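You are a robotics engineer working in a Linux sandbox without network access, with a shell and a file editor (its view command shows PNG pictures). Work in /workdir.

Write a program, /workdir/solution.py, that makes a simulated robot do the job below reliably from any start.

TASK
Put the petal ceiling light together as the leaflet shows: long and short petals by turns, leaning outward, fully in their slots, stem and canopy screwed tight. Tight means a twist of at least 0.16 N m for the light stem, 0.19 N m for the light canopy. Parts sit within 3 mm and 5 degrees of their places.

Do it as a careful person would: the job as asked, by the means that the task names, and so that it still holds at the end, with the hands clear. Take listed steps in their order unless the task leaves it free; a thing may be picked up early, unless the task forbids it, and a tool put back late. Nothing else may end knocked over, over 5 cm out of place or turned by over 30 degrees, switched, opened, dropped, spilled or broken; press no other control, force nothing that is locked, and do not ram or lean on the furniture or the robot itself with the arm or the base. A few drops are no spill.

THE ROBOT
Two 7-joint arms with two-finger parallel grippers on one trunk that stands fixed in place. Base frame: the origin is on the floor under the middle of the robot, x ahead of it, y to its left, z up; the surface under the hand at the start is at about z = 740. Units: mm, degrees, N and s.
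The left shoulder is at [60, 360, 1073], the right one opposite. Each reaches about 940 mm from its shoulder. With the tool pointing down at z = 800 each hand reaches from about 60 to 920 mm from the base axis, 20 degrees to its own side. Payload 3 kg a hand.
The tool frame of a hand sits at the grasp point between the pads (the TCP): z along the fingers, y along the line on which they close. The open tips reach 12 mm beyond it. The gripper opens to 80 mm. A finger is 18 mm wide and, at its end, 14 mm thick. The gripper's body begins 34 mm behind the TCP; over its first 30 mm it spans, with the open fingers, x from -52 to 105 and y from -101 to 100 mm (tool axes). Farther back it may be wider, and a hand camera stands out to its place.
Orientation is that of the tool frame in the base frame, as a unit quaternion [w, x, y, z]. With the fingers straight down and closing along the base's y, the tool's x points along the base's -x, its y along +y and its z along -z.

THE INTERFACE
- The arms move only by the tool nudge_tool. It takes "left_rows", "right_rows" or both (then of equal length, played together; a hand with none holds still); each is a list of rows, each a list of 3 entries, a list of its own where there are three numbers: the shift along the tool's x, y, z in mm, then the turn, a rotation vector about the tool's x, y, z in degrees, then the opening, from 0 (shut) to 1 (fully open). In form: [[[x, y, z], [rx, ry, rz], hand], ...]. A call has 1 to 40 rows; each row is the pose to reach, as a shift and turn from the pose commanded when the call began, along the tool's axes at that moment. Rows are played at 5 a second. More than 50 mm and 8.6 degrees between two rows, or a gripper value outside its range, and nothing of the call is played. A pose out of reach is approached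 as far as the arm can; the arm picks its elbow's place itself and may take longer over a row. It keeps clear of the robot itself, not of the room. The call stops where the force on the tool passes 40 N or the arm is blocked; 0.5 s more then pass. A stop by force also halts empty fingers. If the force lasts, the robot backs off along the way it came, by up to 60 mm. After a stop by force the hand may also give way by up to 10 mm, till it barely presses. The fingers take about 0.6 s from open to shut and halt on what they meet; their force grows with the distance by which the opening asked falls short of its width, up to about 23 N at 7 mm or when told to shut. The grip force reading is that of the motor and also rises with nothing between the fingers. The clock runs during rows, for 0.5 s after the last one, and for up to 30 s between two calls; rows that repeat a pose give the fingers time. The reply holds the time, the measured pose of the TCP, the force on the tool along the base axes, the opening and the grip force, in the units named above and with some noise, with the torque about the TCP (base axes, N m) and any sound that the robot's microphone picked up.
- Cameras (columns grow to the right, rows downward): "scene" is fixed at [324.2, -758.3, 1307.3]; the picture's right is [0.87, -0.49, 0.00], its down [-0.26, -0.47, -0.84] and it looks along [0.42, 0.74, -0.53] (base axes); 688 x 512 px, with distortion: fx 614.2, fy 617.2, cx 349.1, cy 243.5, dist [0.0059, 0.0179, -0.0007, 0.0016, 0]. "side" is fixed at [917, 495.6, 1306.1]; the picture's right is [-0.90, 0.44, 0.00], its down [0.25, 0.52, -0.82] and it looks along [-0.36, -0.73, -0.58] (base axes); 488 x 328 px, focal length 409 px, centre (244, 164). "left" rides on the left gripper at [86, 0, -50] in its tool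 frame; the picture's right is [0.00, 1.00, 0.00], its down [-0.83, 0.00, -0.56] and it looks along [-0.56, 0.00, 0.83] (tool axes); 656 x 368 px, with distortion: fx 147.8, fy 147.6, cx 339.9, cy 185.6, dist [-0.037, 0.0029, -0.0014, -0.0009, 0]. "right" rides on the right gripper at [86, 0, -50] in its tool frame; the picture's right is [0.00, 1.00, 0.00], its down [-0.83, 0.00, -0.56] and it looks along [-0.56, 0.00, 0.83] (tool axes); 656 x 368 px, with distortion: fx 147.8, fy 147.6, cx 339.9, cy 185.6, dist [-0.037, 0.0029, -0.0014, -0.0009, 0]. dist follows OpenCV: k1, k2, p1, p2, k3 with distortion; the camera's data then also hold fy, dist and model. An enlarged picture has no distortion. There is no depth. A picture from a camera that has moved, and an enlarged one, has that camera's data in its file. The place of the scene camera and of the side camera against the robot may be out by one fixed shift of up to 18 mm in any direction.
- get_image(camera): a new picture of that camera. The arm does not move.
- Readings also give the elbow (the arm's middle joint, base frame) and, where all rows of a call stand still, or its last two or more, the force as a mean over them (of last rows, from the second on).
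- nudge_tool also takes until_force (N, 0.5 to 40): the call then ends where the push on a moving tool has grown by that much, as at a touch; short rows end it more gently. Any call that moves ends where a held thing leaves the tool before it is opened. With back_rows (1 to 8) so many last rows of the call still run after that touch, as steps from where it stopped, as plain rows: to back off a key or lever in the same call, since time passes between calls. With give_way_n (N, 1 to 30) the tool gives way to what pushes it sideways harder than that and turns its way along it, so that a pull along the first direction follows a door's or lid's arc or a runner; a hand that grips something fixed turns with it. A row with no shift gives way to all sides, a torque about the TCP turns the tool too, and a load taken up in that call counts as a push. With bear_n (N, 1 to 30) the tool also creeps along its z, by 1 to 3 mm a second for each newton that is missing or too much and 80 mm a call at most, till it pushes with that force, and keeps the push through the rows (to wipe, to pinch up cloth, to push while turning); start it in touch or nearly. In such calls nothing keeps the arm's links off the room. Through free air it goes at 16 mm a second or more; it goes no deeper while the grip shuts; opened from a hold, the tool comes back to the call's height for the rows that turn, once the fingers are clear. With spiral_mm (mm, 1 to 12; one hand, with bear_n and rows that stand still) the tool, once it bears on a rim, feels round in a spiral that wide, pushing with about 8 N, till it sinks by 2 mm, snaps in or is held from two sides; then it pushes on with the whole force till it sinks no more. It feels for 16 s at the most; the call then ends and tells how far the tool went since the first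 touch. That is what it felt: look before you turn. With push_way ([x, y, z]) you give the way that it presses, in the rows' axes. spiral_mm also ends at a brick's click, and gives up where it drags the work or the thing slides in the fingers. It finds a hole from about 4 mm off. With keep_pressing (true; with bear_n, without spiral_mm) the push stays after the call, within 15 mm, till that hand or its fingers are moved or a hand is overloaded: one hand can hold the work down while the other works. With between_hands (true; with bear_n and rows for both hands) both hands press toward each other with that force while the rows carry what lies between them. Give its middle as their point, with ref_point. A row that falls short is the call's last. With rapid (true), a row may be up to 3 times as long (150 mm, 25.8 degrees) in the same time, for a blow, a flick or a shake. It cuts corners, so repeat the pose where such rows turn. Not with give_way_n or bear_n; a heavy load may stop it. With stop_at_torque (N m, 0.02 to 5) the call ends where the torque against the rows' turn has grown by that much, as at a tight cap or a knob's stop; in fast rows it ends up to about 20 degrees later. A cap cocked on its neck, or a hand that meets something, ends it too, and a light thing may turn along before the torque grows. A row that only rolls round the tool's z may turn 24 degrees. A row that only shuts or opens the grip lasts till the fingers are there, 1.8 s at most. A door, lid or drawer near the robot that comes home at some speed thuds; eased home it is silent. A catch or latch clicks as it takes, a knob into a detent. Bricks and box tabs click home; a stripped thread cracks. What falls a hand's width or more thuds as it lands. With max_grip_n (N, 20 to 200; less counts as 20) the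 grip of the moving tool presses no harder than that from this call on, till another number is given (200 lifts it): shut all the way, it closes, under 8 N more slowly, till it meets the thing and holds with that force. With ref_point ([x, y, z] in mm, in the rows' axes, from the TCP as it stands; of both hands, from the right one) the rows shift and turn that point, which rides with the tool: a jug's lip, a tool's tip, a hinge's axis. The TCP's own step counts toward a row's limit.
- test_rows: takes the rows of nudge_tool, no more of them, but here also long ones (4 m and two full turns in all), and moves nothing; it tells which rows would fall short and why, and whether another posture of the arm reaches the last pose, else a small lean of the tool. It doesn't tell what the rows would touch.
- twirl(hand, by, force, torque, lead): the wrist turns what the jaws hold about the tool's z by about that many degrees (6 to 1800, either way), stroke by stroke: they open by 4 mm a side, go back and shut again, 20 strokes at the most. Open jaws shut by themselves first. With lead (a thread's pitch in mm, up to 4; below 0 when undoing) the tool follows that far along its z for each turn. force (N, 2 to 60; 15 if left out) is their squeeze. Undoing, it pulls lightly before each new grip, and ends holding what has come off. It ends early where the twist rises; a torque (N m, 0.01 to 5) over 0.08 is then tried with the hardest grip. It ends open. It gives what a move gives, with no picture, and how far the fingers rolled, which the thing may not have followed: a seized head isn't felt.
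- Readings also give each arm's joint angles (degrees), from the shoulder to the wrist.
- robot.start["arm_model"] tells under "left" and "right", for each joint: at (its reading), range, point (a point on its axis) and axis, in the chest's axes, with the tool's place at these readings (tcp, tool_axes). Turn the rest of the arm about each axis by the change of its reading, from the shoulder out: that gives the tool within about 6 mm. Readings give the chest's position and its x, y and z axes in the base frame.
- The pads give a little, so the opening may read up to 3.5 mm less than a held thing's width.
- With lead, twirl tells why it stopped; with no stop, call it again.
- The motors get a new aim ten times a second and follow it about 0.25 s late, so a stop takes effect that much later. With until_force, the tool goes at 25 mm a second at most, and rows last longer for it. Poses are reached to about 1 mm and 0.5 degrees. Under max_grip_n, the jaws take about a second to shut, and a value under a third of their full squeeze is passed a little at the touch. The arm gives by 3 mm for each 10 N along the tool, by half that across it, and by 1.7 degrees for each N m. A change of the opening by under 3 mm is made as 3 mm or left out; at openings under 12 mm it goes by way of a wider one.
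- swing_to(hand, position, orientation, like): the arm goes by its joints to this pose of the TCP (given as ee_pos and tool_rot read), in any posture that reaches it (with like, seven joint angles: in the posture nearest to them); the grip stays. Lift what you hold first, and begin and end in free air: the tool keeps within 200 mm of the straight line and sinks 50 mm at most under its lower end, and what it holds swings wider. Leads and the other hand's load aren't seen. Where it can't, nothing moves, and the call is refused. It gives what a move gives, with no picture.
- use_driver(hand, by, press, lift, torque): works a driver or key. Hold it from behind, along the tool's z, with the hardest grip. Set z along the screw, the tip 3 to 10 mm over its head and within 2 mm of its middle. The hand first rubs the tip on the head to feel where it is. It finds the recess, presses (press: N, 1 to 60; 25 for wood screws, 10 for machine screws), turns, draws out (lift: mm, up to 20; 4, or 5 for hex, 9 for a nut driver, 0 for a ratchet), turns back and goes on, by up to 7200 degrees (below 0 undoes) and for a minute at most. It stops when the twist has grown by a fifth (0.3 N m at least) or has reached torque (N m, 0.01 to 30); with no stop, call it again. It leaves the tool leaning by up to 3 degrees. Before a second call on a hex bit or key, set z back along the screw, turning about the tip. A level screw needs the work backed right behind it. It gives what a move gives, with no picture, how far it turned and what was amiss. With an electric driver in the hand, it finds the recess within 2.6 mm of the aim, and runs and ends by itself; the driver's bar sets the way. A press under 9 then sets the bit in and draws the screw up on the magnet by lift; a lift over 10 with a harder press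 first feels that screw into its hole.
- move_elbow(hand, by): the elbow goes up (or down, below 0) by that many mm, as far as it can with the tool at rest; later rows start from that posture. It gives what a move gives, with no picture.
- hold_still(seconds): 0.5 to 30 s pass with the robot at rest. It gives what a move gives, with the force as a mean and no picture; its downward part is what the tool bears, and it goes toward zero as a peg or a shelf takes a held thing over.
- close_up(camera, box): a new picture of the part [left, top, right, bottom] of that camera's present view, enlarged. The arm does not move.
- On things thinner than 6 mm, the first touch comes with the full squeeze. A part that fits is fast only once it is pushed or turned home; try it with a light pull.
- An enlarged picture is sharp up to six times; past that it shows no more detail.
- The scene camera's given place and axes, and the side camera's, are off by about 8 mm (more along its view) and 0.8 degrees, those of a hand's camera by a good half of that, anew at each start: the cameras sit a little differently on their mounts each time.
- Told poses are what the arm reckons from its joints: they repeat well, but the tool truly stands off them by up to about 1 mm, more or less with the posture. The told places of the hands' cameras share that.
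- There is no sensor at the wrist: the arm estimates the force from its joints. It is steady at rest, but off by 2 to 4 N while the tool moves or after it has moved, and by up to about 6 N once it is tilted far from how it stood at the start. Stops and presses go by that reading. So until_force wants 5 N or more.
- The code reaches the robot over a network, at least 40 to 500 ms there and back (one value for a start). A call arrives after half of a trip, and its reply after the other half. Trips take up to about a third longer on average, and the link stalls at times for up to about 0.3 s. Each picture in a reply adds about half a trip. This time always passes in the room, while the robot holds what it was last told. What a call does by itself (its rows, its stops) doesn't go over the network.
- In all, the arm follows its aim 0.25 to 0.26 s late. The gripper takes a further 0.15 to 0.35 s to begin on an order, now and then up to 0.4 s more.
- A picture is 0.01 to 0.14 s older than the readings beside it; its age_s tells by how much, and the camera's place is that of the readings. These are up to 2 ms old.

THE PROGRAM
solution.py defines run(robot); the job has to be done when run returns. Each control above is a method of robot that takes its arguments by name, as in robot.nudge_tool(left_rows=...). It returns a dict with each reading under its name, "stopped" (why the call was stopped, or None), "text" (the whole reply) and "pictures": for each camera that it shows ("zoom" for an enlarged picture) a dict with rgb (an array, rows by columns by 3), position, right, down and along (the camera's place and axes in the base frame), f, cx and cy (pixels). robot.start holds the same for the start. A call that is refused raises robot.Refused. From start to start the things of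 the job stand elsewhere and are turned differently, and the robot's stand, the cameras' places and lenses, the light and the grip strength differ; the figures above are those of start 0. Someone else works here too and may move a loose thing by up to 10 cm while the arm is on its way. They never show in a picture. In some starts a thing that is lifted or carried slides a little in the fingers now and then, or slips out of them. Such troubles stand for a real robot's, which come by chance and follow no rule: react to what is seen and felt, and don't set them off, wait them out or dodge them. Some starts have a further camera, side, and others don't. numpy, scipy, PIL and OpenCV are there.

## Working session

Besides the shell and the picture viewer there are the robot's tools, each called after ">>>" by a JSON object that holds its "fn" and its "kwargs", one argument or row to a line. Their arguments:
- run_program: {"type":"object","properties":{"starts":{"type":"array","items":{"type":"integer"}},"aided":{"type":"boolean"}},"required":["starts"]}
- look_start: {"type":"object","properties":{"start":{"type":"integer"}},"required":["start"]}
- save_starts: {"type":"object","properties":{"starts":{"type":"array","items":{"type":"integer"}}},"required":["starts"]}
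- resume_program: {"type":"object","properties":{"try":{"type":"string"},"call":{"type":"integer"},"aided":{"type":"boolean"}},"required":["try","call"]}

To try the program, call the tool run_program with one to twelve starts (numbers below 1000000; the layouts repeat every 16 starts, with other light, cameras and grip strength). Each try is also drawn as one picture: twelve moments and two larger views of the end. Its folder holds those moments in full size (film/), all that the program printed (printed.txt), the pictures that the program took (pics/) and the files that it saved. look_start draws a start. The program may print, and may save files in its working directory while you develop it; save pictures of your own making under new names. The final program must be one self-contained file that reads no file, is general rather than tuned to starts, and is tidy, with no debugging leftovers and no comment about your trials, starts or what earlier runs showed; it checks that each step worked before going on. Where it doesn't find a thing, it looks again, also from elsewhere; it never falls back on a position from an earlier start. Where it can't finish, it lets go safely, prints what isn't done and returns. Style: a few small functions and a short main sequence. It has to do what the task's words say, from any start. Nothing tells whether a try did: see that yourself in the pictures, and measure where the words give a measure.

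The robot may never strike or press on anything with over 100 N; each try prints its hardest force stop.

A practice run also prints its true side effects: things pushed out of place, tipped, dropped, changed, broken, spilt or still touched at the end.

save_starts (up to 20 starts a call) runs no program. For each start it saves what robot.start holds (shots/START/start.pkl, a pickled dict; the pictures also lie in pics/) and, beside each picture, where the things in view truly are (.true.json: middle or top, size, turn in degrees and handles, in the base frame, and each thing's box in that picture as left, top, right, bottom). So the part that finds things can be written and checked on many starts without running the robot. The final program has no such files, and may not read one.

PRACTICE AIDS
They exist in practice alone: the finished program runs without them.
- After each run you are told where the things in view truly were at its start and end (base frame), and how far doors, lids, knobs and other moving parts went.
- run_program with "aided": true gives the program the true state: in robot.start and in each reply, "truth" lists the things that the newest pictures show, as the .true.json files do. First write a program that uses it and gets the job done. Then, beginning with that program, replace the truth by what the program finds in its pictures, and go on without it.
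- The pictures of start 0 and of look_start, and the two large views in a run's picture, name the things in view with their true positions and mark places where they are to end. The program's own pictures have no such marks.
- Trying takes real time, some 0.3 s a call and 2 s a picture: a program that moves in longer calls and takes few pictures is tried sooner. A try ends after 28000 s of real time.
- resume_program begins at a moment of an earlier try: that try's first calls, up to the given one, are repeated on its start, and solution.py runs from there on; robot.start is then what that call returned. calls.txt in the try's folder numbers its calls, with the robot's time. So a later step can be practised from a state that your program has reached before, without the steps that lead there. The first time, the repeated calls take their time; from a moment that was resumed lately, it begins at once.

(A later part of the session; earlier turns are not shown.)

```bash
cd /workdir && cat src/45_handling.py src/46_dragging.py
```

```text
# ---------------------------------------------------------------- handling the parts

def pick(cell, arm, thing, views):
    """Take a thing that the views have just shown and lift it clear; gives the grasp.

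    A petal that lies awkwardly is only slid to a better place; then there is no grasp.
    """
    cost, grasp = best_grasp(cell, arm, thing)
    lying = thing.shape in PETALS and thing.pose[2, 2] < 0.9
    plan = plan_drag(cell, arm, thing, cost) if lying and cost > AWKWARD else None
    if plan:
        return drag(cell, arm, thing, views, plan)
    if grasp is None:
        raise Trouble(f"no grasp is free on the {thing.shape.name}")
    arm.set_opening(grasp.opening)
    arm.travel(thing.pose @ grasp.tool @ shift(z=-APPROACH))
    confirm(cell, arm, thing, views)
    goal = thing.pose @ grasp.tool
    goal = shift(z=max(0, 0.8 - hand_height(goal, grasp.opening))) @ goal
    thing.tried.append(goal[:3, 3])
    arm.move(goal @ shift(z=-18), within=0.5)
    if arm.touch(goal, step=2) > 3:
        arm.move(goal @ shift(z=-APPROACH))
        raise Lost(f"something is in the way of the {thing.shape.name}")
    arm.set_opening(0)
    if arm.gap < max(0.6, grasp.width - 6):
        arm.set_opening(grasp.opening)
        arm.back_off(APPROACH)
        raise Trouble(f"the {thing.shape.name} slipped from between the fingers")
    arm.take(thing)
    standing = thing.pose[2, 2] > 0.9
    arm.move(shift(z=24 if standing else 6) @ arm.tool, step=3)
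    arm.move(arm.way_out(cell.obstacles(arm, but=thing), arm.tool), step=8)
    look_at_held(cell, arm)
    return grasp


def let_go(arm, distance=50):
    arm.held = None
    arm.set_opening(max(arm.gap + 12, 22))
    arm.back_off(distance)


def meeting_pose(cell, giver, grasp):
    """Where to hold a part so that the other hand can take it with a grasp; None if there is no such pose."""
    taker, hold, turns = giver.other, inverse(giver.grip), Rotation.random(5000, random_state=0)
    poses = many_poses(np.zeros((5000, 3)), turns) @ shift(*-(hold[:3, 3] + grasp.tool[:3, 3]) / 2)
    giving, taking = (poses @ hold)[:, :3, 2], (poses @ grasp.tool)[:, :3, 2]
    slant = 3 * np.maximum(giving[:, 2], taking[:, 2]) + giver.side * (giving - taking)[:, 1]
    places = np.array(list(itertools.product((480, 560), range(-200, 201, 100), (900, 960, 1020))))
    order = np.argsort(slant)[:40]
    poses = np.concatenate([shift(*place) @ poses[order] for place in places])
    over_hub = ramp(length(places[:, :2] - cell.hub.pose[:2, 3]), 220, 80)
    costs = np.add.outer(over_hub + (places[:, 2] - 900) / 150, slant[order]).ravel()
    stages = [(giver, hold), (giver, hold @ shift(z=-50)), (taker, grasp.tool), (taker, grasp.tool @ shift(z=-100))]
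    strains, postures = zip(*(arm.strain(poses @ tool) for arm, tool in stages))
    costs += np.maximum(*strains[:2]) + np.maximum(*strains[2:])
    obstacles = cell.obstacles(but=giver.held)
    for k in np.argsort(costs)[:min(200, np.isfinite(costs).sum())]:
        rooms = [obstacles.room_for(arm.kinematics, joints[k:k + 1], poses[k:k + 1] @ tool, 60)[0]
                 for (arm, tool), joints in zip(stages, postures)]
        balls = [arm_balls(stages[n][0].kinematics, postures[n][k:k + 1])[0] for n in (0, 2)]
        if min(*rooms, obstacles.room_at(moved(poses[k], giver.held.shape.probe))) > 20 and \
                length(balls[0][:, None] - balls[1]).min() > 2 * ARM_RADIUS + 30:
            return poses[k]
    return None


def plan_hand_over(cell, giver):
    """A grasp for the other hand, final or else one that leads on to a final one, and where to meet."""
    thing, hold = giver.held, inverse(giver.grip)
    direct, onward = (sorted(final_grasps(cell, arm, thing), key=lambda grasp: grasp.cost)
                      for arm in (giver.other, giver))
    grasps = direct + [grasp for grasp in grasps_of(thing.shape)[:900] if not grasp.final]
    if thing.shape not in PETALS:
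        grasps = [grasp._replace(tool=spin @ grasp.tool) for grasp in grasps for spin in spins(45)]
    useful = (grasp for grasp in beside(thing.shape, hold, giver.gap, grasps)
              if grasp.final or not onward or any(beside(thing.shape, grasp.tool, grasp.width, onward)))
    for grasp in itertools.islice(useful, 12):
        where = meeting_pose(cell, giver, grasp)
        if where is not None:
            return grasp, where
    raise Trouble(f"the {thing.shape.name} cannot be passed to the other hand")


def meet(cell, giver, grasp, where):
    """Hold the part out and bring the other hand up to it; tells whether it sits as was thought."""
    thing, taker, views = giver.held, giver.other, []
    giver.travel(where @ inverse(giver.grip))
    look_at_held(cell, giver)
    taker.set_opening(grasp.opening)
    for aside, back in ((35, 115), (-35, 115), (0, 45), (0, 22)):
        if len(views) > 1 and length(((thing.pose - where) @ grasp.tool)[:3] * (0, 0, 60, 1)).max() > 18:
            return False
        (taker.move if back < 30 else taker.travel)(thing.pose @ grasp.tool @ shift(0, aside, -back))
        views.append(taker.picture_of(thing, back / 3))
        if len(views) > 1 and not look_at_held(cell, giver, views[-3:]):
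            raise Trouble(f"the {thing.shape.name} is not seen in the {giver.name} hand")
    return True


def take_over(giver, grasp):
    thing, taker = giver.held, giver.other
    goal = thing.pose @ grasp.tool
    taker.move(goal @ shift(z=-18), within=0.5)
    taker.touch(goal, force=8, step=3)
    taker.set_opening(0)
    if taker.gap < max(0.6, grasp.width - 5):
        let_go(taker, 100)
        raise Trouble(f"the {taker.name} hand missed the {thing.shape.name}")
    taker.take(thing)
    let_go(giver)


def hand_over(cell, giver):
    """Pass the part to the other hand; gives that hand and its grasp."""
    for _ in range(4):
        grasp, where = plan_hand_over(cell, giver)
        try:
            if meet(cell, giver, grasp, where):
                take_over(giver, grasp)
                giver.park()
                look_at_held(cell, giver.other)
                return giver.other, grasp
        except Trouble:
            if not giver.held:
                raise
            giver.shunned.append(where @ inverse(giver.grip))
        giver.other.park()
    raise Trouble(f"the {giver.held.shape.name} could not be passed on")


def stances(arm):
    """Ways to rest the held thing on the table: upright if it is round, else as low as the hand allows."""
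    shape = arm.held.shape
    turns = np.concatenate([[np.eye(4), pose(axes=arm.held.pose[:3, :3])],
                            many_poses(np.zeros((4000, 3)), Rotation.random(4000, random_state=0))])
    middles, lowest = moved(turns, shape.middle[None])[:, 0], moved(turns, shape.vertices)[..., 2].min(1)
    turns[:, :3, 3] = -np.c_[middles[:, :2], lowest]
    heights = middles[:, 2] - lowest
    heights[0] *= shape in PETALS
    tools = shift(z=TABLE) @ turns @ inverse(arm.grip)
    possible = (tools[:, 2, 2] < -0.5) & (hand_height(tools, arm.gap + 12) > 0.5)
    return [turns[k] for k in np.argsort(heights) if possible[k]]


def set_down(cell, arm):
    """Put what is held on a free spot away from the hub, within reach of an arm that can mount it."""
    thing, obstacles = arm.held, cell.obstacles(arm, but=arm.held)
    taker = min((arm, arm.other), key=lambda each: not final_grasps(cell, each, thing))
    spots = np.array(list(itertools.product(range(400, 741, 20), range(-500, 401, 20), [TABLE])))
    free = Obstacles(obstacles.points[obstacles.points[:, 2] < 1000] * (1, 1, 0)).tree.query(spots * (1, 1, 0))[0]
    costs = 4 * ramp(free, 130, 30) + length(spots - (540, 150 * taker.side, TABLE)) / 200
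    costs += taker.strain(np.array([shift(*spot + 190 * UP) @ downward() for spot in spots]))[0].clip(0, 20)
    costs += arm.strain(np.array([shift(*spot + 100 * UP) @ downward() for spot in spots]))[0].clip(0, 20)
    costs += 4 * ramp(length(spots - cell.hub.pose[:3, 3]), 290, 200)
    for stance in stances(arm)[:4]:
        tools = np.array([shift(*spot) @ spin @ stance @ inverse(arm.grip)
                          for spot in spots[np.argsort(costs)[:30]] for spin in spins(30)])
        strain, joints = arm.strain(tools)
        room = arm.room(obstacles, shift(z=10) @ tools, joints)
        strain += np.where(room > 9, np.repeat(np.sort(costs)[:30], 12), np.inf) + length(joints - arm.joints) / 300
        if np.isfinite(strain.min()):
            goal = tools[strain.argmin()]
            arm.travel(shift(z=50) @ goal)
            arm.move(shift(z=10) @ goal, within=0.5)
            arm.touch(shift(z=-6) @ goal, force=5, step=1)
            return let_go(arm, APPROACH)
    raise Trouble(f"there is no place for the {thing.shape.name}")


# ---------------------------------------------------------------- dragging a petal out of a tight spot

Drag = collections.namedtuple("Drag", "spot tool opening way poses")
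WAYS = np.array([spin[:3, 0] for spin in spins(15)])
SPANS = np.arange(6, 109, 6)


def finger_spots(thing):
    """Spots from which a fingertip takes a lying petal along: spot, direction, risk of slipping, edge's normal.

    Beside an edge it hooks the petal. On its back it holds best where the petal rises ahead of it,
    as it does once one of its sides is pressed to the table.
    """
    skin = moved(thing.pose, thing.shape.skin)

    def tops(places):
        return np.where(length(skin[:, :2] - places[..., None, :2]) < 9, skin[:, 2], TABLE).max(-1)

    for along in (1, 2, 2.5, 3, 3.5, 4, 5, 5.5, 6, 6.4, 6.8):
        middle, width = on_spine(thing.shape, along)
        spot = moved(thing.pose, middle)
        spot[2] = min(tops(spot), spot[2] + 3)
        for way, rise in zip(WAYS, tops(spot + 6 * WAYS) - tops(spot)):
            if rise > -0.5:
                yield spot, way, 0.2 + 1.5 * ramp(rise, 1.2, 0), np.zeros(3)
        for outwards in unit(np.outer((1, -1), thing.pose[:3, 1] * (1, 1, 0))) if 3.5 <= along <= 6 else []:
            for way in WAYS[WAYS @ outwards < -0.45]:
                yield np.r_[spot[:2], TABLE + 6] + 0.3 * width * outwards, way, 0.3, np.zeros(3)
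    flat = skin * (1, 1, 0) + (TABLE + 2) * UP
    tree, around = cKDTree(flat), (flat[::5, None] + 9 * WAYS).reshape(-1, 3)
    for spot in spread_out(around[tree.query(around)[0] > 8.7], 24):
        inwards = unit(flat[tree.query(spot)[1]] - spot)
        for way in WAYS[WAYS @ inwards > 0.6]:
            yield spot, way, 0, inwards


def trailing(obstacles, thing, spots, ways, pressed):
    """How a lying thing moves, span by span, as spots on it are led along ways, and how far it pushes others.

    It swings as takes the least work, which is not at all where it is pressed down.
    """
    points, rows = moved(thing.pose, spread_out(thing.shape.skin, 60)), np.arange(len(spots))
    depths_of, angles = obstacles.depths_about(points.mean(0), points[:, 2].max() + 10), np.linspace(-9, 9, 9)
    swings = shifts(spots)[:, None] @ [turn(z=angle) for angle in angles] @ shifts(-spots)[:, None]
    moves, pushes, allowed = [shifts(0 * spots)], [], np.tile(depths_of(points), (len(spots), 1))
    for _ in SPANS:
        options = (shifts(SPANS[0] * ways) @ moves[-1])[:, None] @ swings
        places = moved(options, points)
        depths = depths_of(places)
        push = (depths - allowed[:, None]).max(-1)
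        work = length(places - moved(moves[-1], points)[:, None]).mean(-1)
        work += 3 * push + np.outer(pressed, 10 * abs(angles))
        moves.append(options[rows, work.argmin(1)])
        pushes.append(push[rows, work.argmin(1)])
        allowed = np.minimum(allowed, depths[rows, work.argmin(1)])
    return np.stack(moves, 1), np.maximum.accumulate(pushes).T


@functools.cache
def fingertips():
    """Many tool poses with the lowest corner of a finger at the origin, and their openings."""
    leans = np.random.default_rng(0).uniform((0, -60, -24), (360, 60, 24), (5000, 3))
    turns = np.array([downward(yaw, pitch) @ turn(x=roll) for yaw, pitch, roll in leans])
    openings = np.resize([0.0, 0.0, 80.0], len(turns))
    corners = [(9 * np.sign(x), (14 + opening / 2) * np.sign(y), -12)
               for (x, y), opening in zip(turns[:, 2, :2], openings)]
    return turns @ shifts(corners), openings


def finger_poses(arm, obstacles, spot):
    """The ways in which an arm can put a fingertip on a spot: tool poses, openings and costs, easiest first."""
    tools, openings = fingertips()
    tools = shift(*spot) @ tools
    left = obstacles.roughly_free(tools, openings + 4)
    costs = arm.strain(tools[left])[0] + 4 * (1 + tools[left, 2, 2]) + openings[left] / 80
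    order = np.argsort(costs)[:np.isfinite(costs).sum()]
    return tools[left[order]], openings[left[order]], costs[order]


def finger_path(arm, obstacles, poses, way, own):
    """The easiest of a fingertip's poses that has room to take a petal along a way; None if there is none.

    Gives its pose, opening and cost, and the whole way: it may have to go a little to meet the petal's `own` points.
    """
    tools, openings, costs = poses
    left = np.arange(len(tools))
    for part in (1, 0.5):
        left = left[obstacles.roughly_free(shift(*way * part) @ tools[left], openings[left] + 4)]
    points = obstacles.near(tools[0, :3, 3] + way / 2, 270) if len(left) else None
    for k in itertools.islice((k for k in left if hand_room(tools[k], openings[k], own) > 0), 20):
        idle = (step for step in range(0, 21, 2)
                if not len(own) or hand_room(shift(*step * unit(way)) @ tools[k], openings[k], own, 1) < -1)
        for whole in (way + step * unit(way) for step in itertools.islice(idle, 1)):
            along = np.outer((1, 0, 0.5, 0.17, 0.33, 0.67, 0.83), whole)
            path = shifts([*along, HOVER * UP, whole + HOVER * UP]) @ tools[k]
            if all(hand_room(tool, openings[k], points, 2) > 1.2 for tool in path) and \
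                    arm.room(obstacles, path, gap=openings[k]).min() > 1.2:
                return tools[k], openings[k], costs[k], whole
    return None


def shut_off(obstacles, points):
    """How hard a lying thing is to get at, for many sets of its points: far off, or close to other things."""
    above = points.mean(-2) + 60 * UP
    return (8 * ramp(obstacles.tree.query(above)[0], 115, 40) + length(above[..., :2] - (450, 0)) / 10 +
            2 * ramp(obstacles.tree.query(points, distance_upper_bound=25)[0], 25, 0).mean(-1))


def plan_drag(cell, arm, thing, limit):
    """A drag after which a lying petal is easier to take, or at least lies more in the open; None if in vain."""
    graspers, skin = [Grasper(cell, each, thing) for each in cell.arms], moved(thing.pose, thing.shape.skin)
    obstacles, best, ends = graspers[0].obstacles, (limit, None), []
    spots, ways, slips, normals = map(np.array, zip(*finger_spots(thing)))
    moves, pushes = trailing(obstacles, thing, spots, ways, slips > 0)
    hooked = np.einsum("nsij,nj,ni->ns", moves[:, 1:, :3, :3], normals, ways) > 0.45
    points = moved(moves @ thing.pose, thing.shape.probe[::8])
    prospects = shut_off(obstacles, points[:, 1:]) - shut_off(obstacles, points[0, 0]) + HOPELESS
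    on_table = points[:, 1:, :, 0].min(-1) > min(TABLE_EDGE + 40, skin[:, 0].min())
    possible = np.logical_and.accumulate((hooked | (slips[:, None] > 0)) & (pushes < 6) & on_table, 1)
    costs = np.where(possible, SPANS / 50 + np.outer(slips, SPANS) / 15 + pushes / 2, np.inf)
    costs += thing.misgivings(spots)[:, None]
    poses_at = functools.cache(lambda spot: finger_poses(arm, obstacles, spot))
    for n, k in zip(*np.unravel_index(np.argsort((costs + 0.5 * prospects).ravel()), costs.shape)):
        end, own = points[n, k + 1], skin[:0] if slips[n] else skin
        if len(ends) < 80 and costs[n, k] + 4.5 < best[0] and all(length(end - other).max() > 10 for other in ends):
            path = finger_path(arm, obstacles, poses_at(tuple(spots[n])), SPANS[k] * ways[n], own)
            if path:
                ends.append(end)
                tool, opening, cost, way = path
                after = min(prospects[n, k], HOPELESS, best[0] - costs[n, k] - cost + 1)
                for grasper in graspers:
                    after = grasper.best(moves[n, k + 1] @ thing.pose, after)[0]
                if after < HOPELESS - 0.3 and costs[n, k] + cost + after < best[0]:
                    poses = moves[n, k + 1::-1] @ thing.pose
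                    best = costs[n, k] + cost + after, Drag(spots[n], tool, opening, way, poses)
    return best[1]


def drag(cell, arm, thing, views, plan):
    """Slide a petal with a fingertip, pressing if that is on the petal's back, and see where it came to."""
    arm.set_opening(plan.opening)
    arm.travel(shift(z=HOVER) @ plan.tool)
    confirm(cell, arm, thing, views)
    arm.move(shift(z=25) @ plan.tool, within=0.5)
    on_its_back = max(arm.touch(plan.tool, force=5, step=2), plan.spot[2] - TABLE) > 3
    start = arm.tool
    options = {"bear_n": 5, "push_way": (-start[2, :3]).tolist()} if on_its_back else {"until_force": 9}
    stopped = on_its_back and arm.play(np.zeros((5, 6)), **options)
    for part in parts_of(np.r_[plan.way, 0, 0, 0], 20)[:, :3]:
        rest = (start[:3, 3] + part - arm.tool[:3, 3]) * (1, 1, not on_its_back)
        stopped = stopped or arm.play(parts_of(np.r_[rest @ start[:3, :3], 0, 0, 0], 2), **options)
    arm.move(shift(z=HOVER) @ arm.tool, step=5)
    before, thing.pose = thing.pose, plan.poses[0]
    views = views_of(cell, arm, thing, margin=20 + length(plan.way) / 2)
    swings = [shift(*plan.spot) @ turn(z=angle) @ shift(*-plan.spot) for angle in (0, 18, -18)]
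    guesses = [where @ inverse(before) @ swing @ before for swing in swings for where in plan.poses[::-2][::-1]]
    thing.pose, _ = cell.refit(thing, views, inverse(thing.pose) @ guesses)
    locate(cell, thing, views)
    if shifted(thing.shape, before, thing.pose) < 0.4 * shifted(thing.shape, before, plan.poses[0]):
        thing.tried.append(plan.spot)
```

```bash
cd /workdir && cat src/48_mounting.py src/50_main.py
```

```text
# ---------------------------------------------------------------- mounting the parts

def off_seat(cell, thing, seat):
    """The shift of a part's lower end from a seat, and the angle by which it is out."""
    end = shift(z=thing.shape.vertices[:, 2].min())
    error = inverse(cell.hub.pose @ seat @ end) @ thing.pose @ end
    angles = twist(error)[3:] if thing.shape in PETALS else np.degrees(np.arccos(min(error[2, 2], 1)))
    return error[:3, 3], np.linalg.norm(angles)


def line_up(cell, arm, seat):
    """Bring the held part just over a seat, going by pictures of both from the same spot."""
    thing = arm.held
    for height in (8, 5, 5, 5):
        locate_hub(cell, arm)
        look_at_held(cell, arm)
        error, angle = off_seat(cell, thing, seat)
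        if length(error[:2]) < 9 and angle < 2 and error[2] < ENTRY[thing.shape] + 12:
            break
        arm.move(cell.hub.pose @ seat @ shift(z=ENTRY[thing.shape] + height) @ inverse(arm.grip), step=8)


def insert(cell, arm):
    """Bring the held part into the easiest free seat, or onto its thread.

    A petal first touches down beside its slot: that tells how far its tab is from the camera.
    """
    thing, entry = arm.held, ENTRY[arm.held.shape]
    seat = free_seats(cell, thing.shape)[seat_costs(cell, arm, thing, [inverse(arm.grip)]).argmin()]

    def tool_at(height, aside=(0, 0)):
        return cell.hub.pose @ seat @ shift(*aside, height) @ inverse(arm.grip)

    arm.travel(tool_at(entry + HOVER))
    tries = [(0, 0), (0, 0), (0, 1.4), (0, -1.4), (0.9, 0), (-0.9, 0), (0, 2.6), (0, -2.6)]
    for aside in [(-7, 0)] * (thing.shape in PETALS) + tries:
        line_up(cell, arm, seat)
        arm.move(tool_at(entry + 4, aside), within=0.25)
        arm.touch(tool_at(-6, aside))
        height = off_seat(cell, thing, seat)[0][2]
        if aside in tries and height < (entry + 3 if thing.shape in SCREWED else 3):
            return
        if height > entry - 10:
            sight = (cell.hub.pose @ seat)[:3, 3] - (arm.tool @ arm.mount)[:3, 3]
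            arm.hold(shift(*sight / sight[2] * (entry - height)) @ thing.pose)
        arm.move(shift(z=5 + max(0, entry - height)) @ arm.tool, step=4)
    arm.move(shift(z=HOVER) @ arm.tool)
    raise Trouble(f"the {thing.shape.name} does not go in")


def run_down(cell, arm):
    """Turn a part down its thread till the twist rises."""
    arm.held = None
    for _ in range(5):
        if cell.call("twirl", hand=arm.name, by=900, force=10, torque=0.07, lead=PITCH)["stopped"]:
            break
    arm.opening = min(arm.gap + 4, 80)


def hub_follows(cell, arm, presses):
    """Turn the gripped part on in short strokes, pressing down so hard in each; tells whether the hub came along."""
    locate_hub(cell, arm)
    start = cell.hub.pose
    for press in presses:
        last = cell.hub.pose
        arm.play(parts_of(np.array([0, 0, 0, 0, 0, 7.0]), 1), **({"bear_n": press} if press else {}))
        locate_hub(cell, arm)
        in_all, just_now = (twist(inverse(cell.hub.pose) @ before)[5] for before in (start, last))
        if in_all > (4.5 if just_now > 2.5 else 9):
            return True
    return False


def grip_on_axis(cell, arm, thing):
    """Take hold of a part that stands on its thread, with the wrist wound back."""
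    grasp = next(grasp for grasp in grasps_of(thing.shape) if grasp.final)
    middle = shift(*cell.hub.pose[:2, 3], moved(thing.pose, grasp.tool[:3, 3])[2])
    tools = np.array([middle @ downward(yaw) for yaw in range(0, 360, 10)])
    goal = tools[np.argmin(sum(arm.strain(tools @ turn(z=angle))[0] for angle in (0, 75, 150)))]
    arm.set_opening(grasp.opening)
    arm.travel(goal @ shift(z=-APPROACH))
    arm.move(goal, within=0.3)
    arm.set_opening(0)


def tighten(cell, arm, thing):
    """Turn a part on till the hub turns along or the fingers slip; either takes more than the twist asked for.

    The canopy's twist also goes through the stem. The hub is pressed down for it, and has to be seen to turn.
    """
    grip_on_axis(cell, arm, thing)
    followed = hub_follows(cell, arm, [0] * 6 if thing.shape is STEM else [8] * 13 + [6] * 3 + [4] * 3)
    let_go(arm, APPROACH)
    return followed or thing.shape is STEM


# ---------------------------------------------------------------- the job

def loose_parts(cell, shapes):
    return [thing for shape in shapes for thing in cell.of(shape) if thing.seat is None and not on_thread(cell, thing)]


def shut_in(cell):
    """The stem and the canopy, if the parts that go on before them would make them hard to take."""
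    later = copy.copy(cell)
    later.things = [thing for thing in cell.things if thing.shape not in PETALS]
    later.things += [Thing(LONG, cell.hub.pose @ slot) for slot in SLOTS]
    for thing in loose_parts(cell, SCREWED):
        now, then = (min(best_grasp(each, arm, thing)[0] for arm in cell.arms) for each in (cell, later))
        if then > max(AWKWARD - 1, now + 1):
            yield thing
        later.things.remove(thing)
        later.things.append(Thing(thing.shape, cell.hub.pose @ shift(z=SEAT_HEIGHT[thing.shape])))


def in_the_way(cell, petals):
    """The parts that have to be put elsewhere before one of the petals goes in."""
    if any(final_grasps(cell, arm, thing) for arm in cell.arms for thing in petals):
        return list(shut_in(cell))
    near = [thing for thing in loose_parts(cell, PARTS) if hub_distance(cell, thing) < 190]
    if not near:
        raise Lost(f"no slot for a {petals[0].shape.name} can be reached")
    return near


def choose(cell, shape):
    """What to do next for a shape: the step, the arm and the part.

    Parts near the hub go first, as the petals on it will hang over them.
    """
    loose = [thing for thing in cell.of(shape) if thing.seat is None]
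    if not loose:
        raise Lost(f"no loose {shape.name} is to be seen")
    for thing in loose:
        if seat_under(cell, thing, 12) is not None:
            return mount, arm_for_hub(cell, thing.attempts), thing
    others = in_the_way(cell, loose) if shape in PETALS else []

    def effort(arm, thing):
        reach = length(thing.pose[:2, 3] - arm.kinematics.points[0, :2])
        return (min(best_grasp(cell, arm, thing)[0], 7 + reach / 100) + min(hub_distance(cell, thing), 200) / 12 +
                thing.attempts[arm] + 200 * (reach > 900))

    arm, thing = min(itertools.product(cell.arms, others or loose), key=lambda option: effort(*option))
    return move_aside if others else mount, arm, thing


def arm_for_hub(cell, attempts):
    """The arm that works over the hub most easily, unless it has tried too often."""
    above = shift(z=150) @ cell.hub.pose @ downward()
    return min(cell.arms, key=lambda arm: arm.strain(above)[0][0] + attempts[arm])


def hub_distance(cell, thing):
    return length((moved(thing.pose, thing.shape.middle) - cell.hub.pose[:3, 3])[:2])


def seat_under(cell, thing, up_to):
    """The free seat that a part is in, give or take a height; None if there is none."""
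    for seat in free_seats(cell, thing.shape):
        error, angle = off_seat(cell, thing, seat)
        if length(error[:2]) < 2.5 and -3 < error[2] < up_to and angle < 5:
            return seat
    return None


def examine(cell, arm, thing):
    """Look at a part closely, and at the hub too if it is near; gives the views."""
    views = views_of(cell, arm, thing)
    locate(cell, thing, views)
    if length(thing.pose[:2, 3] - cell.hub.pose[:2, 3]) < 60:
        locate_hub(cell, arm, views)
    for view in views:
        cell.clutter = carved(cell.clutter, view, cell.solids())
    return views


def bring(cell, arm, thing, views):
    """Take a part and bring it to its seat, passing it on where needed; gives the arm that holds it there.

    A part that is not held as it has to be, as a screwed one is along its axis, is put down to be taken anew.
    """
    grasp = pick(cell, arm, thing, views)
    if grasp is None:
        return None
    for _ in range(4):
        hold = inverse(arm.grip)
        askew = thing.shape in SCREWED and hold[2, 2] > -np.cos(np.radians(3.5))
        if grasp.final and not askew and np.isfinite(seat_costs(cell, arm, thing, [hold]).min()):
            insert(cell, arm)
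            return arm
        if thing.shape in ROUND and hold[2, 2] < -0.52:
            break
        arm, grasp = hand_over(cell, arm)
    set_down(cell, arm)
    return None


def on_thread(cell, thing):
    """Whether a part may have caught on its thread, so that a pull on it would lift the hub."""
    if thing.shape not in SCREWED:
        return False
    error, angle = off_seat(cell, thing, free_seats(cell, thing.shape)[0])
    return length(error[:2]) < 6 and abs(error[2]) < 14 and angle < 12


def mount(cell, arm, thing):
    """Get a part into its seat, or at least a step nearer to that."""
    screwed, views = thing.shape in SCREWED, examine(cell, arm, thing)
    if on_thread(cell, thing):
        grip_on_axis(cell, arm, thing)
    elif seat_under(cell, thing, 1.5) is None:
        arm = bring(cell, arm, thing, views)
        if arm is None:
            return
    if arm.is_shut:
        if screwed:
            run_down(cell, arm)
        let_go(arm)
        examine(cell, arm, thing)
    seat = seat_under(cell, thing, 1.5)
    if seat is not None and (not screwed or tighten(cell, arm, thing)):
        thing.seat = seat


def move_aside(cell, arm, thing):
    if pick(cell, arm, thing, examine(cell, arm, thing)):
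        set_down(cell, arm)
        examine(cell, arm, thing)


def install(cell, shape):
    step, arm, thing = choose(cell, shape)
    thing.attempts[arm] += 5
    arm.other.park()
    step(cell, arm, thing)
    thing.attempts[arm] -= 4


def empty_hands(cell):
    """Put down what the hands still hold."""
    for arm in sorted(cell.arms, key=lambda arm: arm.held is not None):
        if arm.held and arm.gap > 0.5:
            arm.other.park()
            set_down(cell, arm)
        elif arm.is_shut:
            let_go(arm, 30)


def missing(cell):
    return [shape for shape, count in PARTS.items() if len(cell.mounted(shape)) < count]


def check_seats(cell):
    """Look at the lamp from three sides; a petal that is not seen in its seat counts as loose again."""
    arm = arm_for_hub(cell, collections.Counter())
    arm.other.park()
    views = views_of(cell, arm, Thing(LAMP, cell.hub.pose), 3, 0)
    locate_hub(cell, arm, views)
    for thing in cell.mounted(SHORT) + cell.mounted(LONG):
        where, support = cell.refit(thing, views)
        error, angle = off_seat(cell, Thing(thing.shape, where), thing.seat)
        if support < 0.25 or (support > 0.6 and (length(error) > 3 or angle > 5)):
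            thing.pose, thing.seat = where, None


def assemble(cell):
    """Mount part after part; after a surprise, look over the table again. Gives the troubles that were met."""
    troubles, look_again, checks_at = [], True, [[STEM, CANOPY], []]
    for _ in range(120):
        try:
            empty_hands(cell)
            if look_again:
                take_stock(cell)
                look_again = False
            if missing(cell) in checks_at:
                checks_at.remove(missing(cell))
                check_seats(cell)
            if not missing(cell) or len(troubles) > 24:
                break
            install(cell, missing(cell)[0])
        except (Trouble, ValueError, IndexError) as trouble:
            troubles.append(str(trouble))
            look_again = look_again or type(trouble) is not Trouble
    return troubles


def stand_back(arm):
    """Lower what the hand may still hold till it rests, let go of it and draw back."""
    with contextlib.suppress(Trouble):
        if arm.held:
            arm.touch(shift(z=TABLE - arm.tool[2, 3]) @ arm.tool)
            let_go(arm)
    with contextlib.suppress(Trouble):
        arm.park()


def run(robot):
    cell = Cell(robot)
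    troubles = assemble(cell)
    for arm in cell.arms:
        stand_back(arm)
    if missing(cell):
        print("Not done:", ", ".join(shape.name for shape in missing(cell)), "-", *troubles[-1:])
```

```bash
cd /workdir && cat src/10_vision.py src/15_search.py
```

```text
# ---------------------------------------------------------------- pictures and outline fitting

class Camera:
    """What is learnt about a camera: its offset from the told place and the table's colour in it."""

    def __init__(self, name):
        self.name = name
        self.offset, self.learnt = np.eye(4), False
        self.table_colour = np.array([0.11, 0.28])

    def learn_table_colour(self, views):
        """Take the commonest colour in pictures of the table."""
        colours = np.vstack([view.chroma()[::4, ::4, :2].reshape(-1, 2) for view in views])
        self.table_colour = np.median(colours, 0)
        for width in (0.2, 0.1, 0.05, 0.05, 0.05):
            self.table_colour = colours[length(colours - self.table_colour) < width].mean(0)
        for view in views:
            view.maps.clear()


class View:
    """One undistorted picture. `nearness` is one over the depth of known things in it."""

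    def __init__(self, camera, picture):
        self.camera, self.rgb = camera, picture["rgb"]
        self.told = told_pose(picture)
        self.focal = picture["f"]
        self.centre = np.array([picture["cx"], picture["cy"]]) - 0.5
        self.nearness = np.zeros(self.rgb.shape[:2], np.float32)
        self.tone = np.uint16(cv2.GaussianBlur(np.sqrt(self.rgb.astype(np.float32)), (0, 0), 0.6) * 256)
        self.maps = {}

    @property
    def pose(self):
        return self.told @ self.camera.offset

    def depth(self, points):
        return (points - self.pose[:3, 3]) @ self.pose[:3, 2]

    def project(self, points):
        seen = moved(inverse(self.pose), points)
        return seen[..., :2] / np.maximum(seen[..., 2:], 1e-3) * self.focal + self.centre

    def at(self, image, pixels, outside=0):
        """The values of an image at the nearest pixels."""
        height, width = image.shape[:2]
        u, v = np.moveaxis(np.rint(np.clip(pixels, -1, 1e4)).astype(np.int32), -1, 0)
        values = image[np.clip(v, 0, height - 1), np.clip(u, 0, width - 1)]
        values[(u < 0) | (v < 0) | (u >= width) | (v >= height)] = outside
        return values

    def open_at(self, pixels, depth):
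        return (self.at(self.nearness, pixels, 1) * np.maximum(depth - 2, 1) < 1) & (depth > 10)

    def shows(self, points):
        return self.open_at(self.project(points), self.depth(points))

    def silhouette(self, shape, where):
        mask = np.zeros(self.nearness.shape, np.uint8)
        corners = moved(where, shape.vertices)
        if self.depth(corners).min() > 5:
            pixels = np.rint(self.project(corners) * 8).astype(np.int32)
            for face in shape.faces:
                cv2.fillConvexPoly(mask, pixels[face], 1, shift=3)
        return mask

    def among(self, solids):
        """This view, with (shape, pose) pairs that hide what lies behind them."""
        nearness, size = np.zeros_like(self.nearness), self.nearness.shape[::-1]
        for shape, where in solids:
            local = inverse(self.pose) @ where
            vertices = moved(local, shape.vertices)
            for face, normal in zip(shape.faces, shape.normals @ local[:3, :3].T):
                corners, distance = vertices[face], normal @ vertices[face[0]]
                if distance > -0.5 or corners[:, 2].max() <= 5:
                    continue
                corners = corners if corners[:, 2].min() > 5 else beyond(corners, 5)
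                pixels = corners[:, :2] / corners[:, 2:] * self.focal + self.centre
                low = np.maximum(pixels.min(0), 0).astype(int)
                high = np.minimum(pixels.max(0) + 2, size).astype(int)
                if (high > low).all():
                    u, v = ((np.arange(*span) - c) / self.focal for *span, c in zip(low, high, self.centre))
                    mask = np.zeros((len(v), len(u)), np.uint8)
                    cv2.fillConvexPoly(mask, np.rint(pixels - low).astype(np.int32), 1)
                    plane = (normal[0] * u + normal[1] * v[:, None] + normal[2]) / distance
                    patch = nearness[low[1]:high[1], low[0]:high[0]]
                    np.maximum(patch, np.minimum(plane, 1 / corners[:, 2].min()) * mask, out=patch)
        out = copy.copy(self)
        out.nearness = np.maximum(self.nearness, grown(nearness, 2))
        return out

    def without(self, solids):
        """This view, with all that is in line with these (shape, pose) pairs blanked out."""
        out = copy.copy(self)
        for shape, where in solids:
            out.nearness = np.maximum(out.nearness, grown(self.silhouette(shape, where), 4))
        return out

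    def chroma(self):
        """Log red/green, log green/blue and log green."""
        logs = np.log(cv2.GaussianBlur(self.rgb.astype(np.float32), (0, 0), 0.7) + 3)
        return np.dstack([logs[..., 0] - logs[..., 1], logs[..., 1] - logs[..., 2], logs[..., 1]])

    def colour(self, name):
        """How much each pixel looks like a material, from 0 to 255."""
        if name not in self.maps:
            red, yellow, light = np.moveaxis(self.chroma() - np.r_[self.camera.table_colour, 0], -1, 0)
            self.maps[name] = np.uint8(255 * COLOURS[name](red, yellow, light))
        return self.maps[name]


# "gleam" is metal that glares or mirrors the other metal.
COLOURS = {
    "brass": lambda r, y, l: ramp(y - 0.5 * r, 0.36, 0.52) * ramp(r - 0.2 * y, 0.24, 0.14),
    "copper": lambda r, y, l: ramp(r, 0.2, 0.32) * ramp(r - 0.62 * y, 0.04, 0.16) * ramp(y - 0.3 * r, -0.15, -0.03),
    "wood": lambda r, y, l: ramp(r, 0.04, 0.08) * ramp(r, 0.3, 0.22) * ramp(y, 0.06, 0.13) * ramp(y, 0.62, 0.5),
    "gleam": lambda r, y, l: np.maximum(0.35 * COLOURS["wood"](r, y, l),
                                        0.75 * ramp(r, 0.15, 0.25) * ramp(y, 0.4, 0.55) * ramp(r - 0.62 * y, 0.1, 0)),
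    "canopy": lambda *pixel: np.maximum(COLOURS["brass"](*pixel), COLOURS["white"](*pixel)),
    "white": lambda r, y, l: ramp(y, -0.1, -0.18) * ramp(abs(r + 0.07), 0.16, 0.1) * ramp(l, 3.9, 4.3),
    "table": lambda r, y, l: ramp(r, 0.08, 0.04) * ramp(r, -0.15, -0.09) * ramp(y, -0.16, -0.1) * ramp(y, 0.36, 0.26),
}


def told_pose(picture):
    axes = np.array([picture["right"], picture["down"], picture["along"]]).T
    return pose(picture["position"], Rotation.from_matrix(axes).as_matrix())


def beyond(corners, depth):
    """The part of a convex polygon that lies beyond a depth."""
    kept = []
    for a, b in zip(corners, np.roll(corners, -1, 0)):
        if a[2] > depth:
            kept.append(a)
        if (a[2] > depth) != (b[2] > depth):
            kept.append(a + (b - a) * (depth - a[2]) / (b[2] - a[2]))
    return np.array(kept)


def grown(mask, pixels):
    return cv2.dilate(mask, np.ones((2 * pixels + 1,) * 2, np.uint8))


def outline(view, shape, where):
    """Points of the shape that should show as edges.

    Gives them with their outward normals across the line of sight, and which are on the silhouette.
    """
    eye = moved(inverse(where), view.pose[:3, 3])
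    points, along, one, other = np.swapaxes(shape.edges, 0, 1)
    rim = ((points - eye) * one).sum(1) * ((points - eye) * other).sum(1) < 0
    points, normals = points[rim], unit(np.cross(along[rim], points[rim] - eye))
    normals *= np.sign((normals * (one + other)[rim]).sum(1))[:, None]
    just_outside = points + normals * (2.2 * length(points - eye) / view.focal)[:, None]
    rim = view.at(view.silhouette(shape, where), view.project(moved(where, just_outside))) == 0
    marks, along = np.swapaxes(shape.marks[shape.marks[:, 0, 2] < eye[2]], 0, 1)
    points = moved(where, np.vstack([points[rim], marks]))
    normals = np.vstack([normals[rim], unit(np.cross(along, marks - eye))]) @ where[:3, :3].T
    on_rim = np.arange(len(points)) < rim.sum()
    shown = view.shows(points)
    return points[shown], normals[shown], on_rim[shown]


def find_edges(view, shape, where, reach):
    """Search across the outline for the picture's edges.

    Gives points, normals, the way to the edge in mm, the edge's strength (0 to 1) and mm per pixel.
    """
    points, normals, on_rim = outline(view, shape, where)
    if len(points) == 0:
        return points, normals, np.zeros(0), np.zeros(0), np.zeros(0)
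    pixels = view.project(points)
    across = view.project(points + 0.1 * normals) - pixels
    pixel_size = 0.1 / length(across)
    across = unit(across)
    half = int(np.clip(reach / np.median(pixel_size), 2, 40) * 2)
    steps = np.arange(-half - 4, half + 5) * 0.5
    lines = pixels[:, None] + across[:, None] * steps[:, None]
    sideways = (across[:, ::-1] * [1, -1])[:, None]

    def profile(image):
        return sum(cv2.remap(image, (lines + k * sideways).astype(np.float32), None, cv2.INTER_LINEAR,
                             borderMode=cv2.BORDER_REPLICATE) / 765 for k in (-1, 0, 1))

    tone, material = profile(view.tone), profile(view.colour(shape.colour))
    contrast = length(tone[:, 6:-2] - tone[:, 2:-6])
    gleam = profile(view.colour("gleam")) if shape.colour in ("brass", "copper", "canopy") else 0
    likely = (0.1 + 0.9 * np.maximum(material, gleam)[:, :-8]) * (1 - 0.7 * material[:, 8:])
    likely[~on_rim] = 1
    likely *= view.open_at(lines[:, 4:-4], view.depth(points)[:, None] - 3)
    peak = contrast >= ndimage.maximum_filter1d(contrast, 3, axis=1)
    peak[:, [0, -1]] = False
    score = np.tanh(contrast / 1.5) * likely * peak
    best = np.clip((score * (1 - 0.5 * (steps[4:-4] * 2 / half) ** 2)).argmax(1), 1, 2 * half - 1)
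    rows = np.arange(len(best))
    before, top, after = (contrast[rows, best + k] for k in (-1, 0, 1))
    between = np.clip(0.5 * (after - before) / (2 * top - before - after + 1e-6), -0.5, 0.5)
    way = (steps[best + 4] + 0.5 * between) * pixel_size
    return points, normals, way, ramp(score[rows, best], 0.08, 0.4), pixel_size


def motion_rows(points, normals, frame):
    """How far each point moves along its normal for each small shift and turn of a frame."""
    points, normals = moved(inverse(frame), points), normals @ frame[:3, :3]
    return np.c_[normals, np.radians(np.cross(points, normals))]


def robust_step(rows, way, weight, noise, reach, so_far, leeway):
    """Least squares that ignores stray edges and keeps within about `leeway` of the first guess."""
    stiffness = 1 / np.square(leeway)
    step = np.zeros(len(leeway))
    for width in reach * np.array([1, 0.6, 0.4, 0.25, 0.25]):
        trust = weight / noise ** 2 / (1 + ((rows @ step - way) / np.maximum(width, noise)) ** 2) ** 2
        step = np.linalg.solve((rows.T * trust) @ rows + np.diag(stiffness),
                               (rows.T * trust) @ way - stiffness * so_far)
    return step


SURE = 0.85
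FREE = (20, 20, 20, 20, 20, 20)
UPRIGHT = (20, 20, 1, 0.001, 0.001, 20)
LEVEL = (20, 20, 0.05, 0.001, 0.001, 20)
ONE_EYED = (20, 20, 0.4, 1, 1, 20)


def fit(shape, guess, views, reaches=(4, 2, 1, 0.6), leeway=FREE):
    """Move the shape till its outline lies on the pictures' edges.

    Gives its pose and the share of its outline that does. `leeway` holds along the shape's axes;
    if ONE_EYED, along the line of sight, as a single picture tells little about distance.
    """
    about, where, support = shift(*shape.middle), guess, 0.0
    if leeway is ONE_EYED:
        eye = inverse(guess) @ views[0].pose
        about = tool_pose(shape.middle, shape.middle - eye[:3, 3], eye[:3, 0])
    for reach in reaches:
        found = [find_edges(view, shape, where, reach) for view in views]
        if sum(len(edges[0]) for edges in found) < 20:
            return guess, 0.0
        points, normals, way, strength, pixel_size = map(np.concatenate, zip(*found))
        rows = motion_rows(points, normals, where @ about)
        so_far = twist(inverse(guess @ about) @ where @ about)
        step = robust_step(rows, way, strength, 0.1 + pixel_size, reach, so_far, leeway)
        where = where @ about @ untwist(step) @ inverse(about)
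        if shape in ROUND:
            where = where @ turn(z=-twist(inverse(guess) @ where)[5])
        support = np.mean(strength * (abs(rows @ step - way) < 0.25 + 0.9 * pixel_size))
    return where, support


def best_fit(shape, guesses, views, leeway=FREE, enough=SURE):
    """Fit from several guesses, till one has enough support; a later one has to be clearly better."""
    best = fit(shape, guesses[0], views, (2.5, 2, 1.2), leeway)
    for guess in guesses:
        where, support = fit(shape, guess, views, (8, 6, 4, 3, 2, 1.2), leeway)
        if support > best[1] + 0.03:
            best = where, support
        if best[1] > enough:
            break
    return best


def calibrate(camera, hub, views, reaches):
    """Learn the camera's offset from views of the hub from several sides; gives the hub's pose."""
    hub, leeway = shift(z=TABLE - hub[2, 3]) @ hub, (20, 20, 0.001, 0.001, 0.001, 20, 4, 4, 4, 0.5, 0.5, 0.5)
    for reach in reaches:
        found = [find_edges(view, HUB, hub, reach) for view in views]
        rows = np.vstack([np.c_[motion_rows(*edges[:2], hub), -motion_rows(*edges[:2], view.pose)]
                          for view, edges in zip(views, found)])
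        _, _, way, strength, pixel_size = map(np.concatenate, zip(*found))
        so_far = np.r_[np.zeros(6), twist(camera.offset)]
        step = robust_step(rows, way, strength / 30, 0.1 + pixel_size, reach, so_far, leeway)
        hub, camera.offset = hub @ untwist(step[:6]), camera.offset @ untwist(step[6:])
    return hub


# ---------------------------------------------------------------- searching the table

class Votes:
    """For each cell over the table, up to a height, the share of the views that show a colour there."""

    def __init__(self, views, images, height, cell=4.0):
        low = self.low = np.array([TABLE_EDGE, -700, TABLE + 2])
        self.cell = cell
        size = np.ceil(((1040, 780, TABLE + height) - low) / cell).astype(int) + 1
        total, self.count = np.zeros((2, size[2], size[0], size[1]), np.float32)
        rows, columns = np.ogrid[:size[0], :size[1]]
        for view, image in zip(views, images):
            lens = pose(axes=[[view.focal, 0, view.centre[0]], [0, view.focal, view.centre[1]], [0, 0, 1]])
            layers = np.dstack([image / 255, 1 - view.nearness]).astype(np.float32)
            for level in range(size[2]):
                plane = [[0, cell, low[0]], [cell, 0, low[1]], [0, 0, low[2] + level * cell], [0, 0, 1]]
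                warp = (lens @ inverse(view.pose))[:3] @ plane
                seen = cv2.warpPerspective(layers, warp, (size[1], size[0]), flags=cv2.WARP_INVERSE_MAP)
                depth = (warp[2, 0] * columns + warp[2, 2]).astype(np.float32) + np.float32(warp[2, 1] * rows)
                shown = ((1 - seen[..., 1]) * (depth - cell) < 1) & (depth > 20)
                total[level] += seen[..., 0] * shown
                self.count[level] += shown
        self.count = np.moveaxis(self.count, 0, 2)
        self.share = np.ascontiguousarray((np.moveaxis(total, 0, 2) + 0.15) / (self.count + 0.4))
        self.share[[0, -1]] = self.share[:, [0, -1]] = self.share[..., -1] = 0

    def places(self, cells):
        return np.argwhere(cells) * self.cell + self.low

    def mean_at(self, poses, points, share):
        """The mean share at the points of a body, for many poses of it."""
        cells = (moved(poses.astype(np.float32), np.float32(points)) - np.float32(self.low)) / self.cell + 0.5
        index = np.ravel_multi_index(np.moveaxis(cells.astype(np.int32), -1, 0), share.shape, mode="clip")
        return (share.ravel()[index] * (cells[..., 2] > -1)).mean(-1)


def spread_out(points, count):
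    """So many of the points, as far from each other as may be."""
    chosen, distance = [], length(points - points.mean(0))
    for _ in range(count):
        chosen.append(points[distance.argmax()])
        distance = np.minimum(distance if len(chosen) > 1 else np.inf, length(points - chosen[-1]))
    return np.array(chosen)


def many_poses(places, rotations):
    out = np.tile(np.eye(4), (len(places), 1, 1))
    out[:, :3, 3], out[:, :3, :3] = places, rotations.as_matrix()
    return out


def probes(shape, height):
    """Points on the shape and points just off its sharp edges, up to a height."""
    points, _, one, other = np.swapaxes(shape.edges, 0, 1)
    around = (points + 8 * unit(one + other))[((one * other).sum(1) < 0.7) & (points[:, 2] < height)]
    around[:, 2] = np.maximum(around[:, 2], shape.skin[:, 2].min())
    return spread_out(shape.skin[shape.skin[:, 2] < height], 70), spread_out(around, 50)


def local_best(poses, scores, centre, count):
    """Which poses are among the `count` best in their neighbourhood, best first."""
    order = np.argsort(-scores)
    cells = np.floor(moved(poses[order], centre[None])[:, 0, :2] / 40) @ (1, 1000)
    rank = np.tril(cells[:, None] == cells, -1).sum(1)
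    return order[(rank < count) & (scores[order] > 0.1)]


def likely_poses(shape, votes, stances):
    """Poses at which the shape fills cells of its colour and ends where they end, best first.

    `stances` are the ways it may stand on the table; with none it may lie any way.
    """
    inside, around = probes(shape, (votes.share.shape[2] - 3) * votes.cell if stances else np.inf)
    seeds, centre = thinned(votes.places(votes.share > 0.65), 14), inside.mean(0)
    if stances:
        seeds, stances = thinned(seeds * (1, 1, 0), 14) + TABLE * UP, np.array(stances)
        spread = np.array([8, 8, 1, 0, 0, 4 * (len(stances) > 3)])
    else:
        anchor = shape.skin[length(shape.skin - centre).argmin()]
        stances = many_poses(np.zeros((1200, 3)), Rotation.random(1200, random_state=0)) @ shift(*-anchor)
        spread = np.array([6, 6, 6, 12, 12, 12])
    if len(seeds) == 0:
        return []
    random = np.random.default_rng(0)
    seeds = random.permutation(seeds)[:2000]
    blurred = ndimage.gaussian_filter(ndimage.maximum_filter(votes.share, 3), 1)
    scores = np.array([votes.mean_at(shift(*seed) @ stances, inside[:20], blurred) for seed in seeds])
    poses = np.array([shift(*seed) @ stances[k] for seed, row in zip(seeds, scores) for k in np.argsort(-row)[:2]])
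    for size in np.geomspace(1, 0.15, 12):
        steps = random.normal(size=(20, 6)) * spread * size * (np.arange(20) > 0)[:, None]
        steps = many_poses(steps[:, :3], Rotation.from_rotvec(steps[:, 3:], degrees=True))
        trials = poses[:, None] @ (shift(*centre) @ steps @ shift(*-centre))
        scores = votes.mean_at(trials, inside, votes.share) - 0.6 * votes.mean_at(trials, around, votes.share)
        poses = trials[np.arange(len(trials)), scores.argmax(1)]
        poses = poses[local_best(poses, scores.max(1), centre, 8 + 30 * size ** 2)]
    return list(poses)


def apart(shape, one, other):
    """How far two poses of a shape differ, on average over its skin."""
    points = shape.skin[::max(1, len(shape.skin) // 100)]
    return cKDTree(moved(one, shape.skin)).query(moved(other, points))[0].mean()


def shifted(shape, one, other):
    """How far the points of a shape go from one pose to another, on average."""
    return length(moved(one, shape.probe) - moved(other, shape.probe)).mean()


def best_views(views, shape, where, count):
    points = moved(where, shape.skin[::10])
    worth = [view.shows(points).mean() * view.focal / length(points - view.pose[:3, 3]).mean() for view in views]
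    return [views[k] for k in np.argsort(worth)[::-1][:count] if worth[k] > 0]


def fill(shape, where, views):
    """How much of the shape shows in its own colour, counted in whole views."""
    points = moved(where, shape.skin[::max(1, len(shape.skin) // 150)])
    return sum(np.mean(view.at(view.colour(shape.colour), view.project(points)) / 255 * view.shows(points))
               for view in views)


def look_alikes(shape):
    """Changes of a pose that leave much of the outline as it was."""
    if shape is HUB:
        return [turn(z=angle) for angle in range(0, 36, 9)]
    if shape is LEAFLET:
        return [shift(y=step) for step in sorted(range(-224, 225, 14), key=abs)]
    if shape not in PETALS:
        tilts = [turn(*angle * spin[:3, 0]) for angle in (40, 90) for spin in spins(45)] + [turn(x=180)]
        return [shift(z=step) for step in (0, -8, 8)] + [
            shift(*shape.middle) @ tilt @ shift(*-shape.middle) for tilt in tilts if shape in ROUND]
    middle = shape.skin.mean(0)
    chord, *others = np.linalg.svd(shape.skin - middle, full_matrices=False)[2]
    turns = [chord * angle for angle in (0, 180, 35, -35, 145, -145, 70, -70, 110, -110)]
    turns += [axis * 180 for axis in others]
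    return [shift(*middle) @ turn(*by) @ shift(*-middle) for by in turns]


def fit_likeliest(shape, poses, views, leeway):
    """Fit the first pose and its rivals at that place; gives the result and the poses elsewhere."""
    middles = moved(np.array(poses), shape.middle[None])[:, 0]
    near, rivals = length(middles - middles[0]) < 0.5 * shape.radius, []
    for where in itertools.compress(poses, near):
        if len(rivals) < 5 and all(apart(shape, where, rival) > 2.5 for rival in rivals):
            rivals.append(where)
    views = best_views(views, shape, poses[0], 6)
    where, support = best_fit(shape, rivals, views, leeway)
    where, support = best_fit(shape, [where @ change for change in look_alikes(shape)], views, leeway)
    return where, support, list(itertools.compress(poses, ~near))


def search(shape, views, count, height, stances=None):
    """Up to `count` poses of a shape below a height. Each find is blanked out, so that it counts once."""
    found, doubtful, before = [], [], -1

    def shows(where):
        return (moved(where, shape.vertices)[:, 2].min() > TABLE - 9 and
                fill(shape, where, best_views(views, shape, where, 5)) > min(1, (80 / shape.radius) ** 2))

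    while before < len(found) < count:
        before = len(found)
        poses = likely_poses(shape, Votes(views, [view.colour(shape.colour) for view in views], height), stances)
        for _ in range(count - before + 3):
            if poses and len(found) < count:
                where, support, poses = fit_likeliest(shape, poses, views, UPRIGHT if stances else FREE)
                if support > 0.55 and shows(where):
                    found.append(where)
                    views = [view.without([(shape, where)]) for view in views]
                    poses = list(filter(shows, poses))
                elif support > 0.35:
                    doubtful.append((support, where))
    for _, where in sorted(doubtful, key=lambda pair: -pair[0]):
        if len(found) < count and shows(where):
            found.append(where)
            views = [view.without([(shape, where)]) for view in views]
    return found


def as_expected(view, solids):
    """A view with the known things blanked out, but for the parts that show as they should.

    Also gives how much each pixel shows such a part or the bare table.
    """
    parts = [(shape, where) for shape, where in solids if shape in PETALS + (RACK, HUB)]
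    shown = np.zeros_like(view.colour("table"))
    for shape, where in parts:
        shown = np.maximum(shown, view.silhouette(shape, where) * view.colour(shape.colour))
    out = view.without(solids)
    out.nearness = np.where(shown > 128, view.among(solids).nearness, out.nearness)
    return out, np.maximum(shown, view.colour("table"))


def find_clutter(views, solids):
    """Points on whatever stands on the table besides the known things."""
    views, expected = zip(*(as_expected(view, solids) for view in views))
    votes = Votes(views, [255 - image for image in expected], 200, cell=5)
    filled = (votes.share > 0.8) & (votes.count >= 2)
    filled[..., 0] = filled[..., 1]
    borne = np.logical_and.accumulate(ndimage.maximum_filter(filled, (5, 5, 1)), axis=2)
    filled = ndimage.binary_opening(filled & borne, np.ones((2, 2, 1)))
    filled = np.logical_or.accumulate(filled[..., ::-1], axis=2)[..., ::-1]
    return votes.places(filled & ~ndimage.binary_erosion(filled, iterations=4, border_value=1))


def carved(clutter, view, solids):
    """The points of clutter that a view does not see through."""
    view, expected = as_expected(view, solids)
    return clutter[~view.shows(clutter) | (view.at(cv2.blur(expected, (7, 7)), view.project(clutter)) < 235)]
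```

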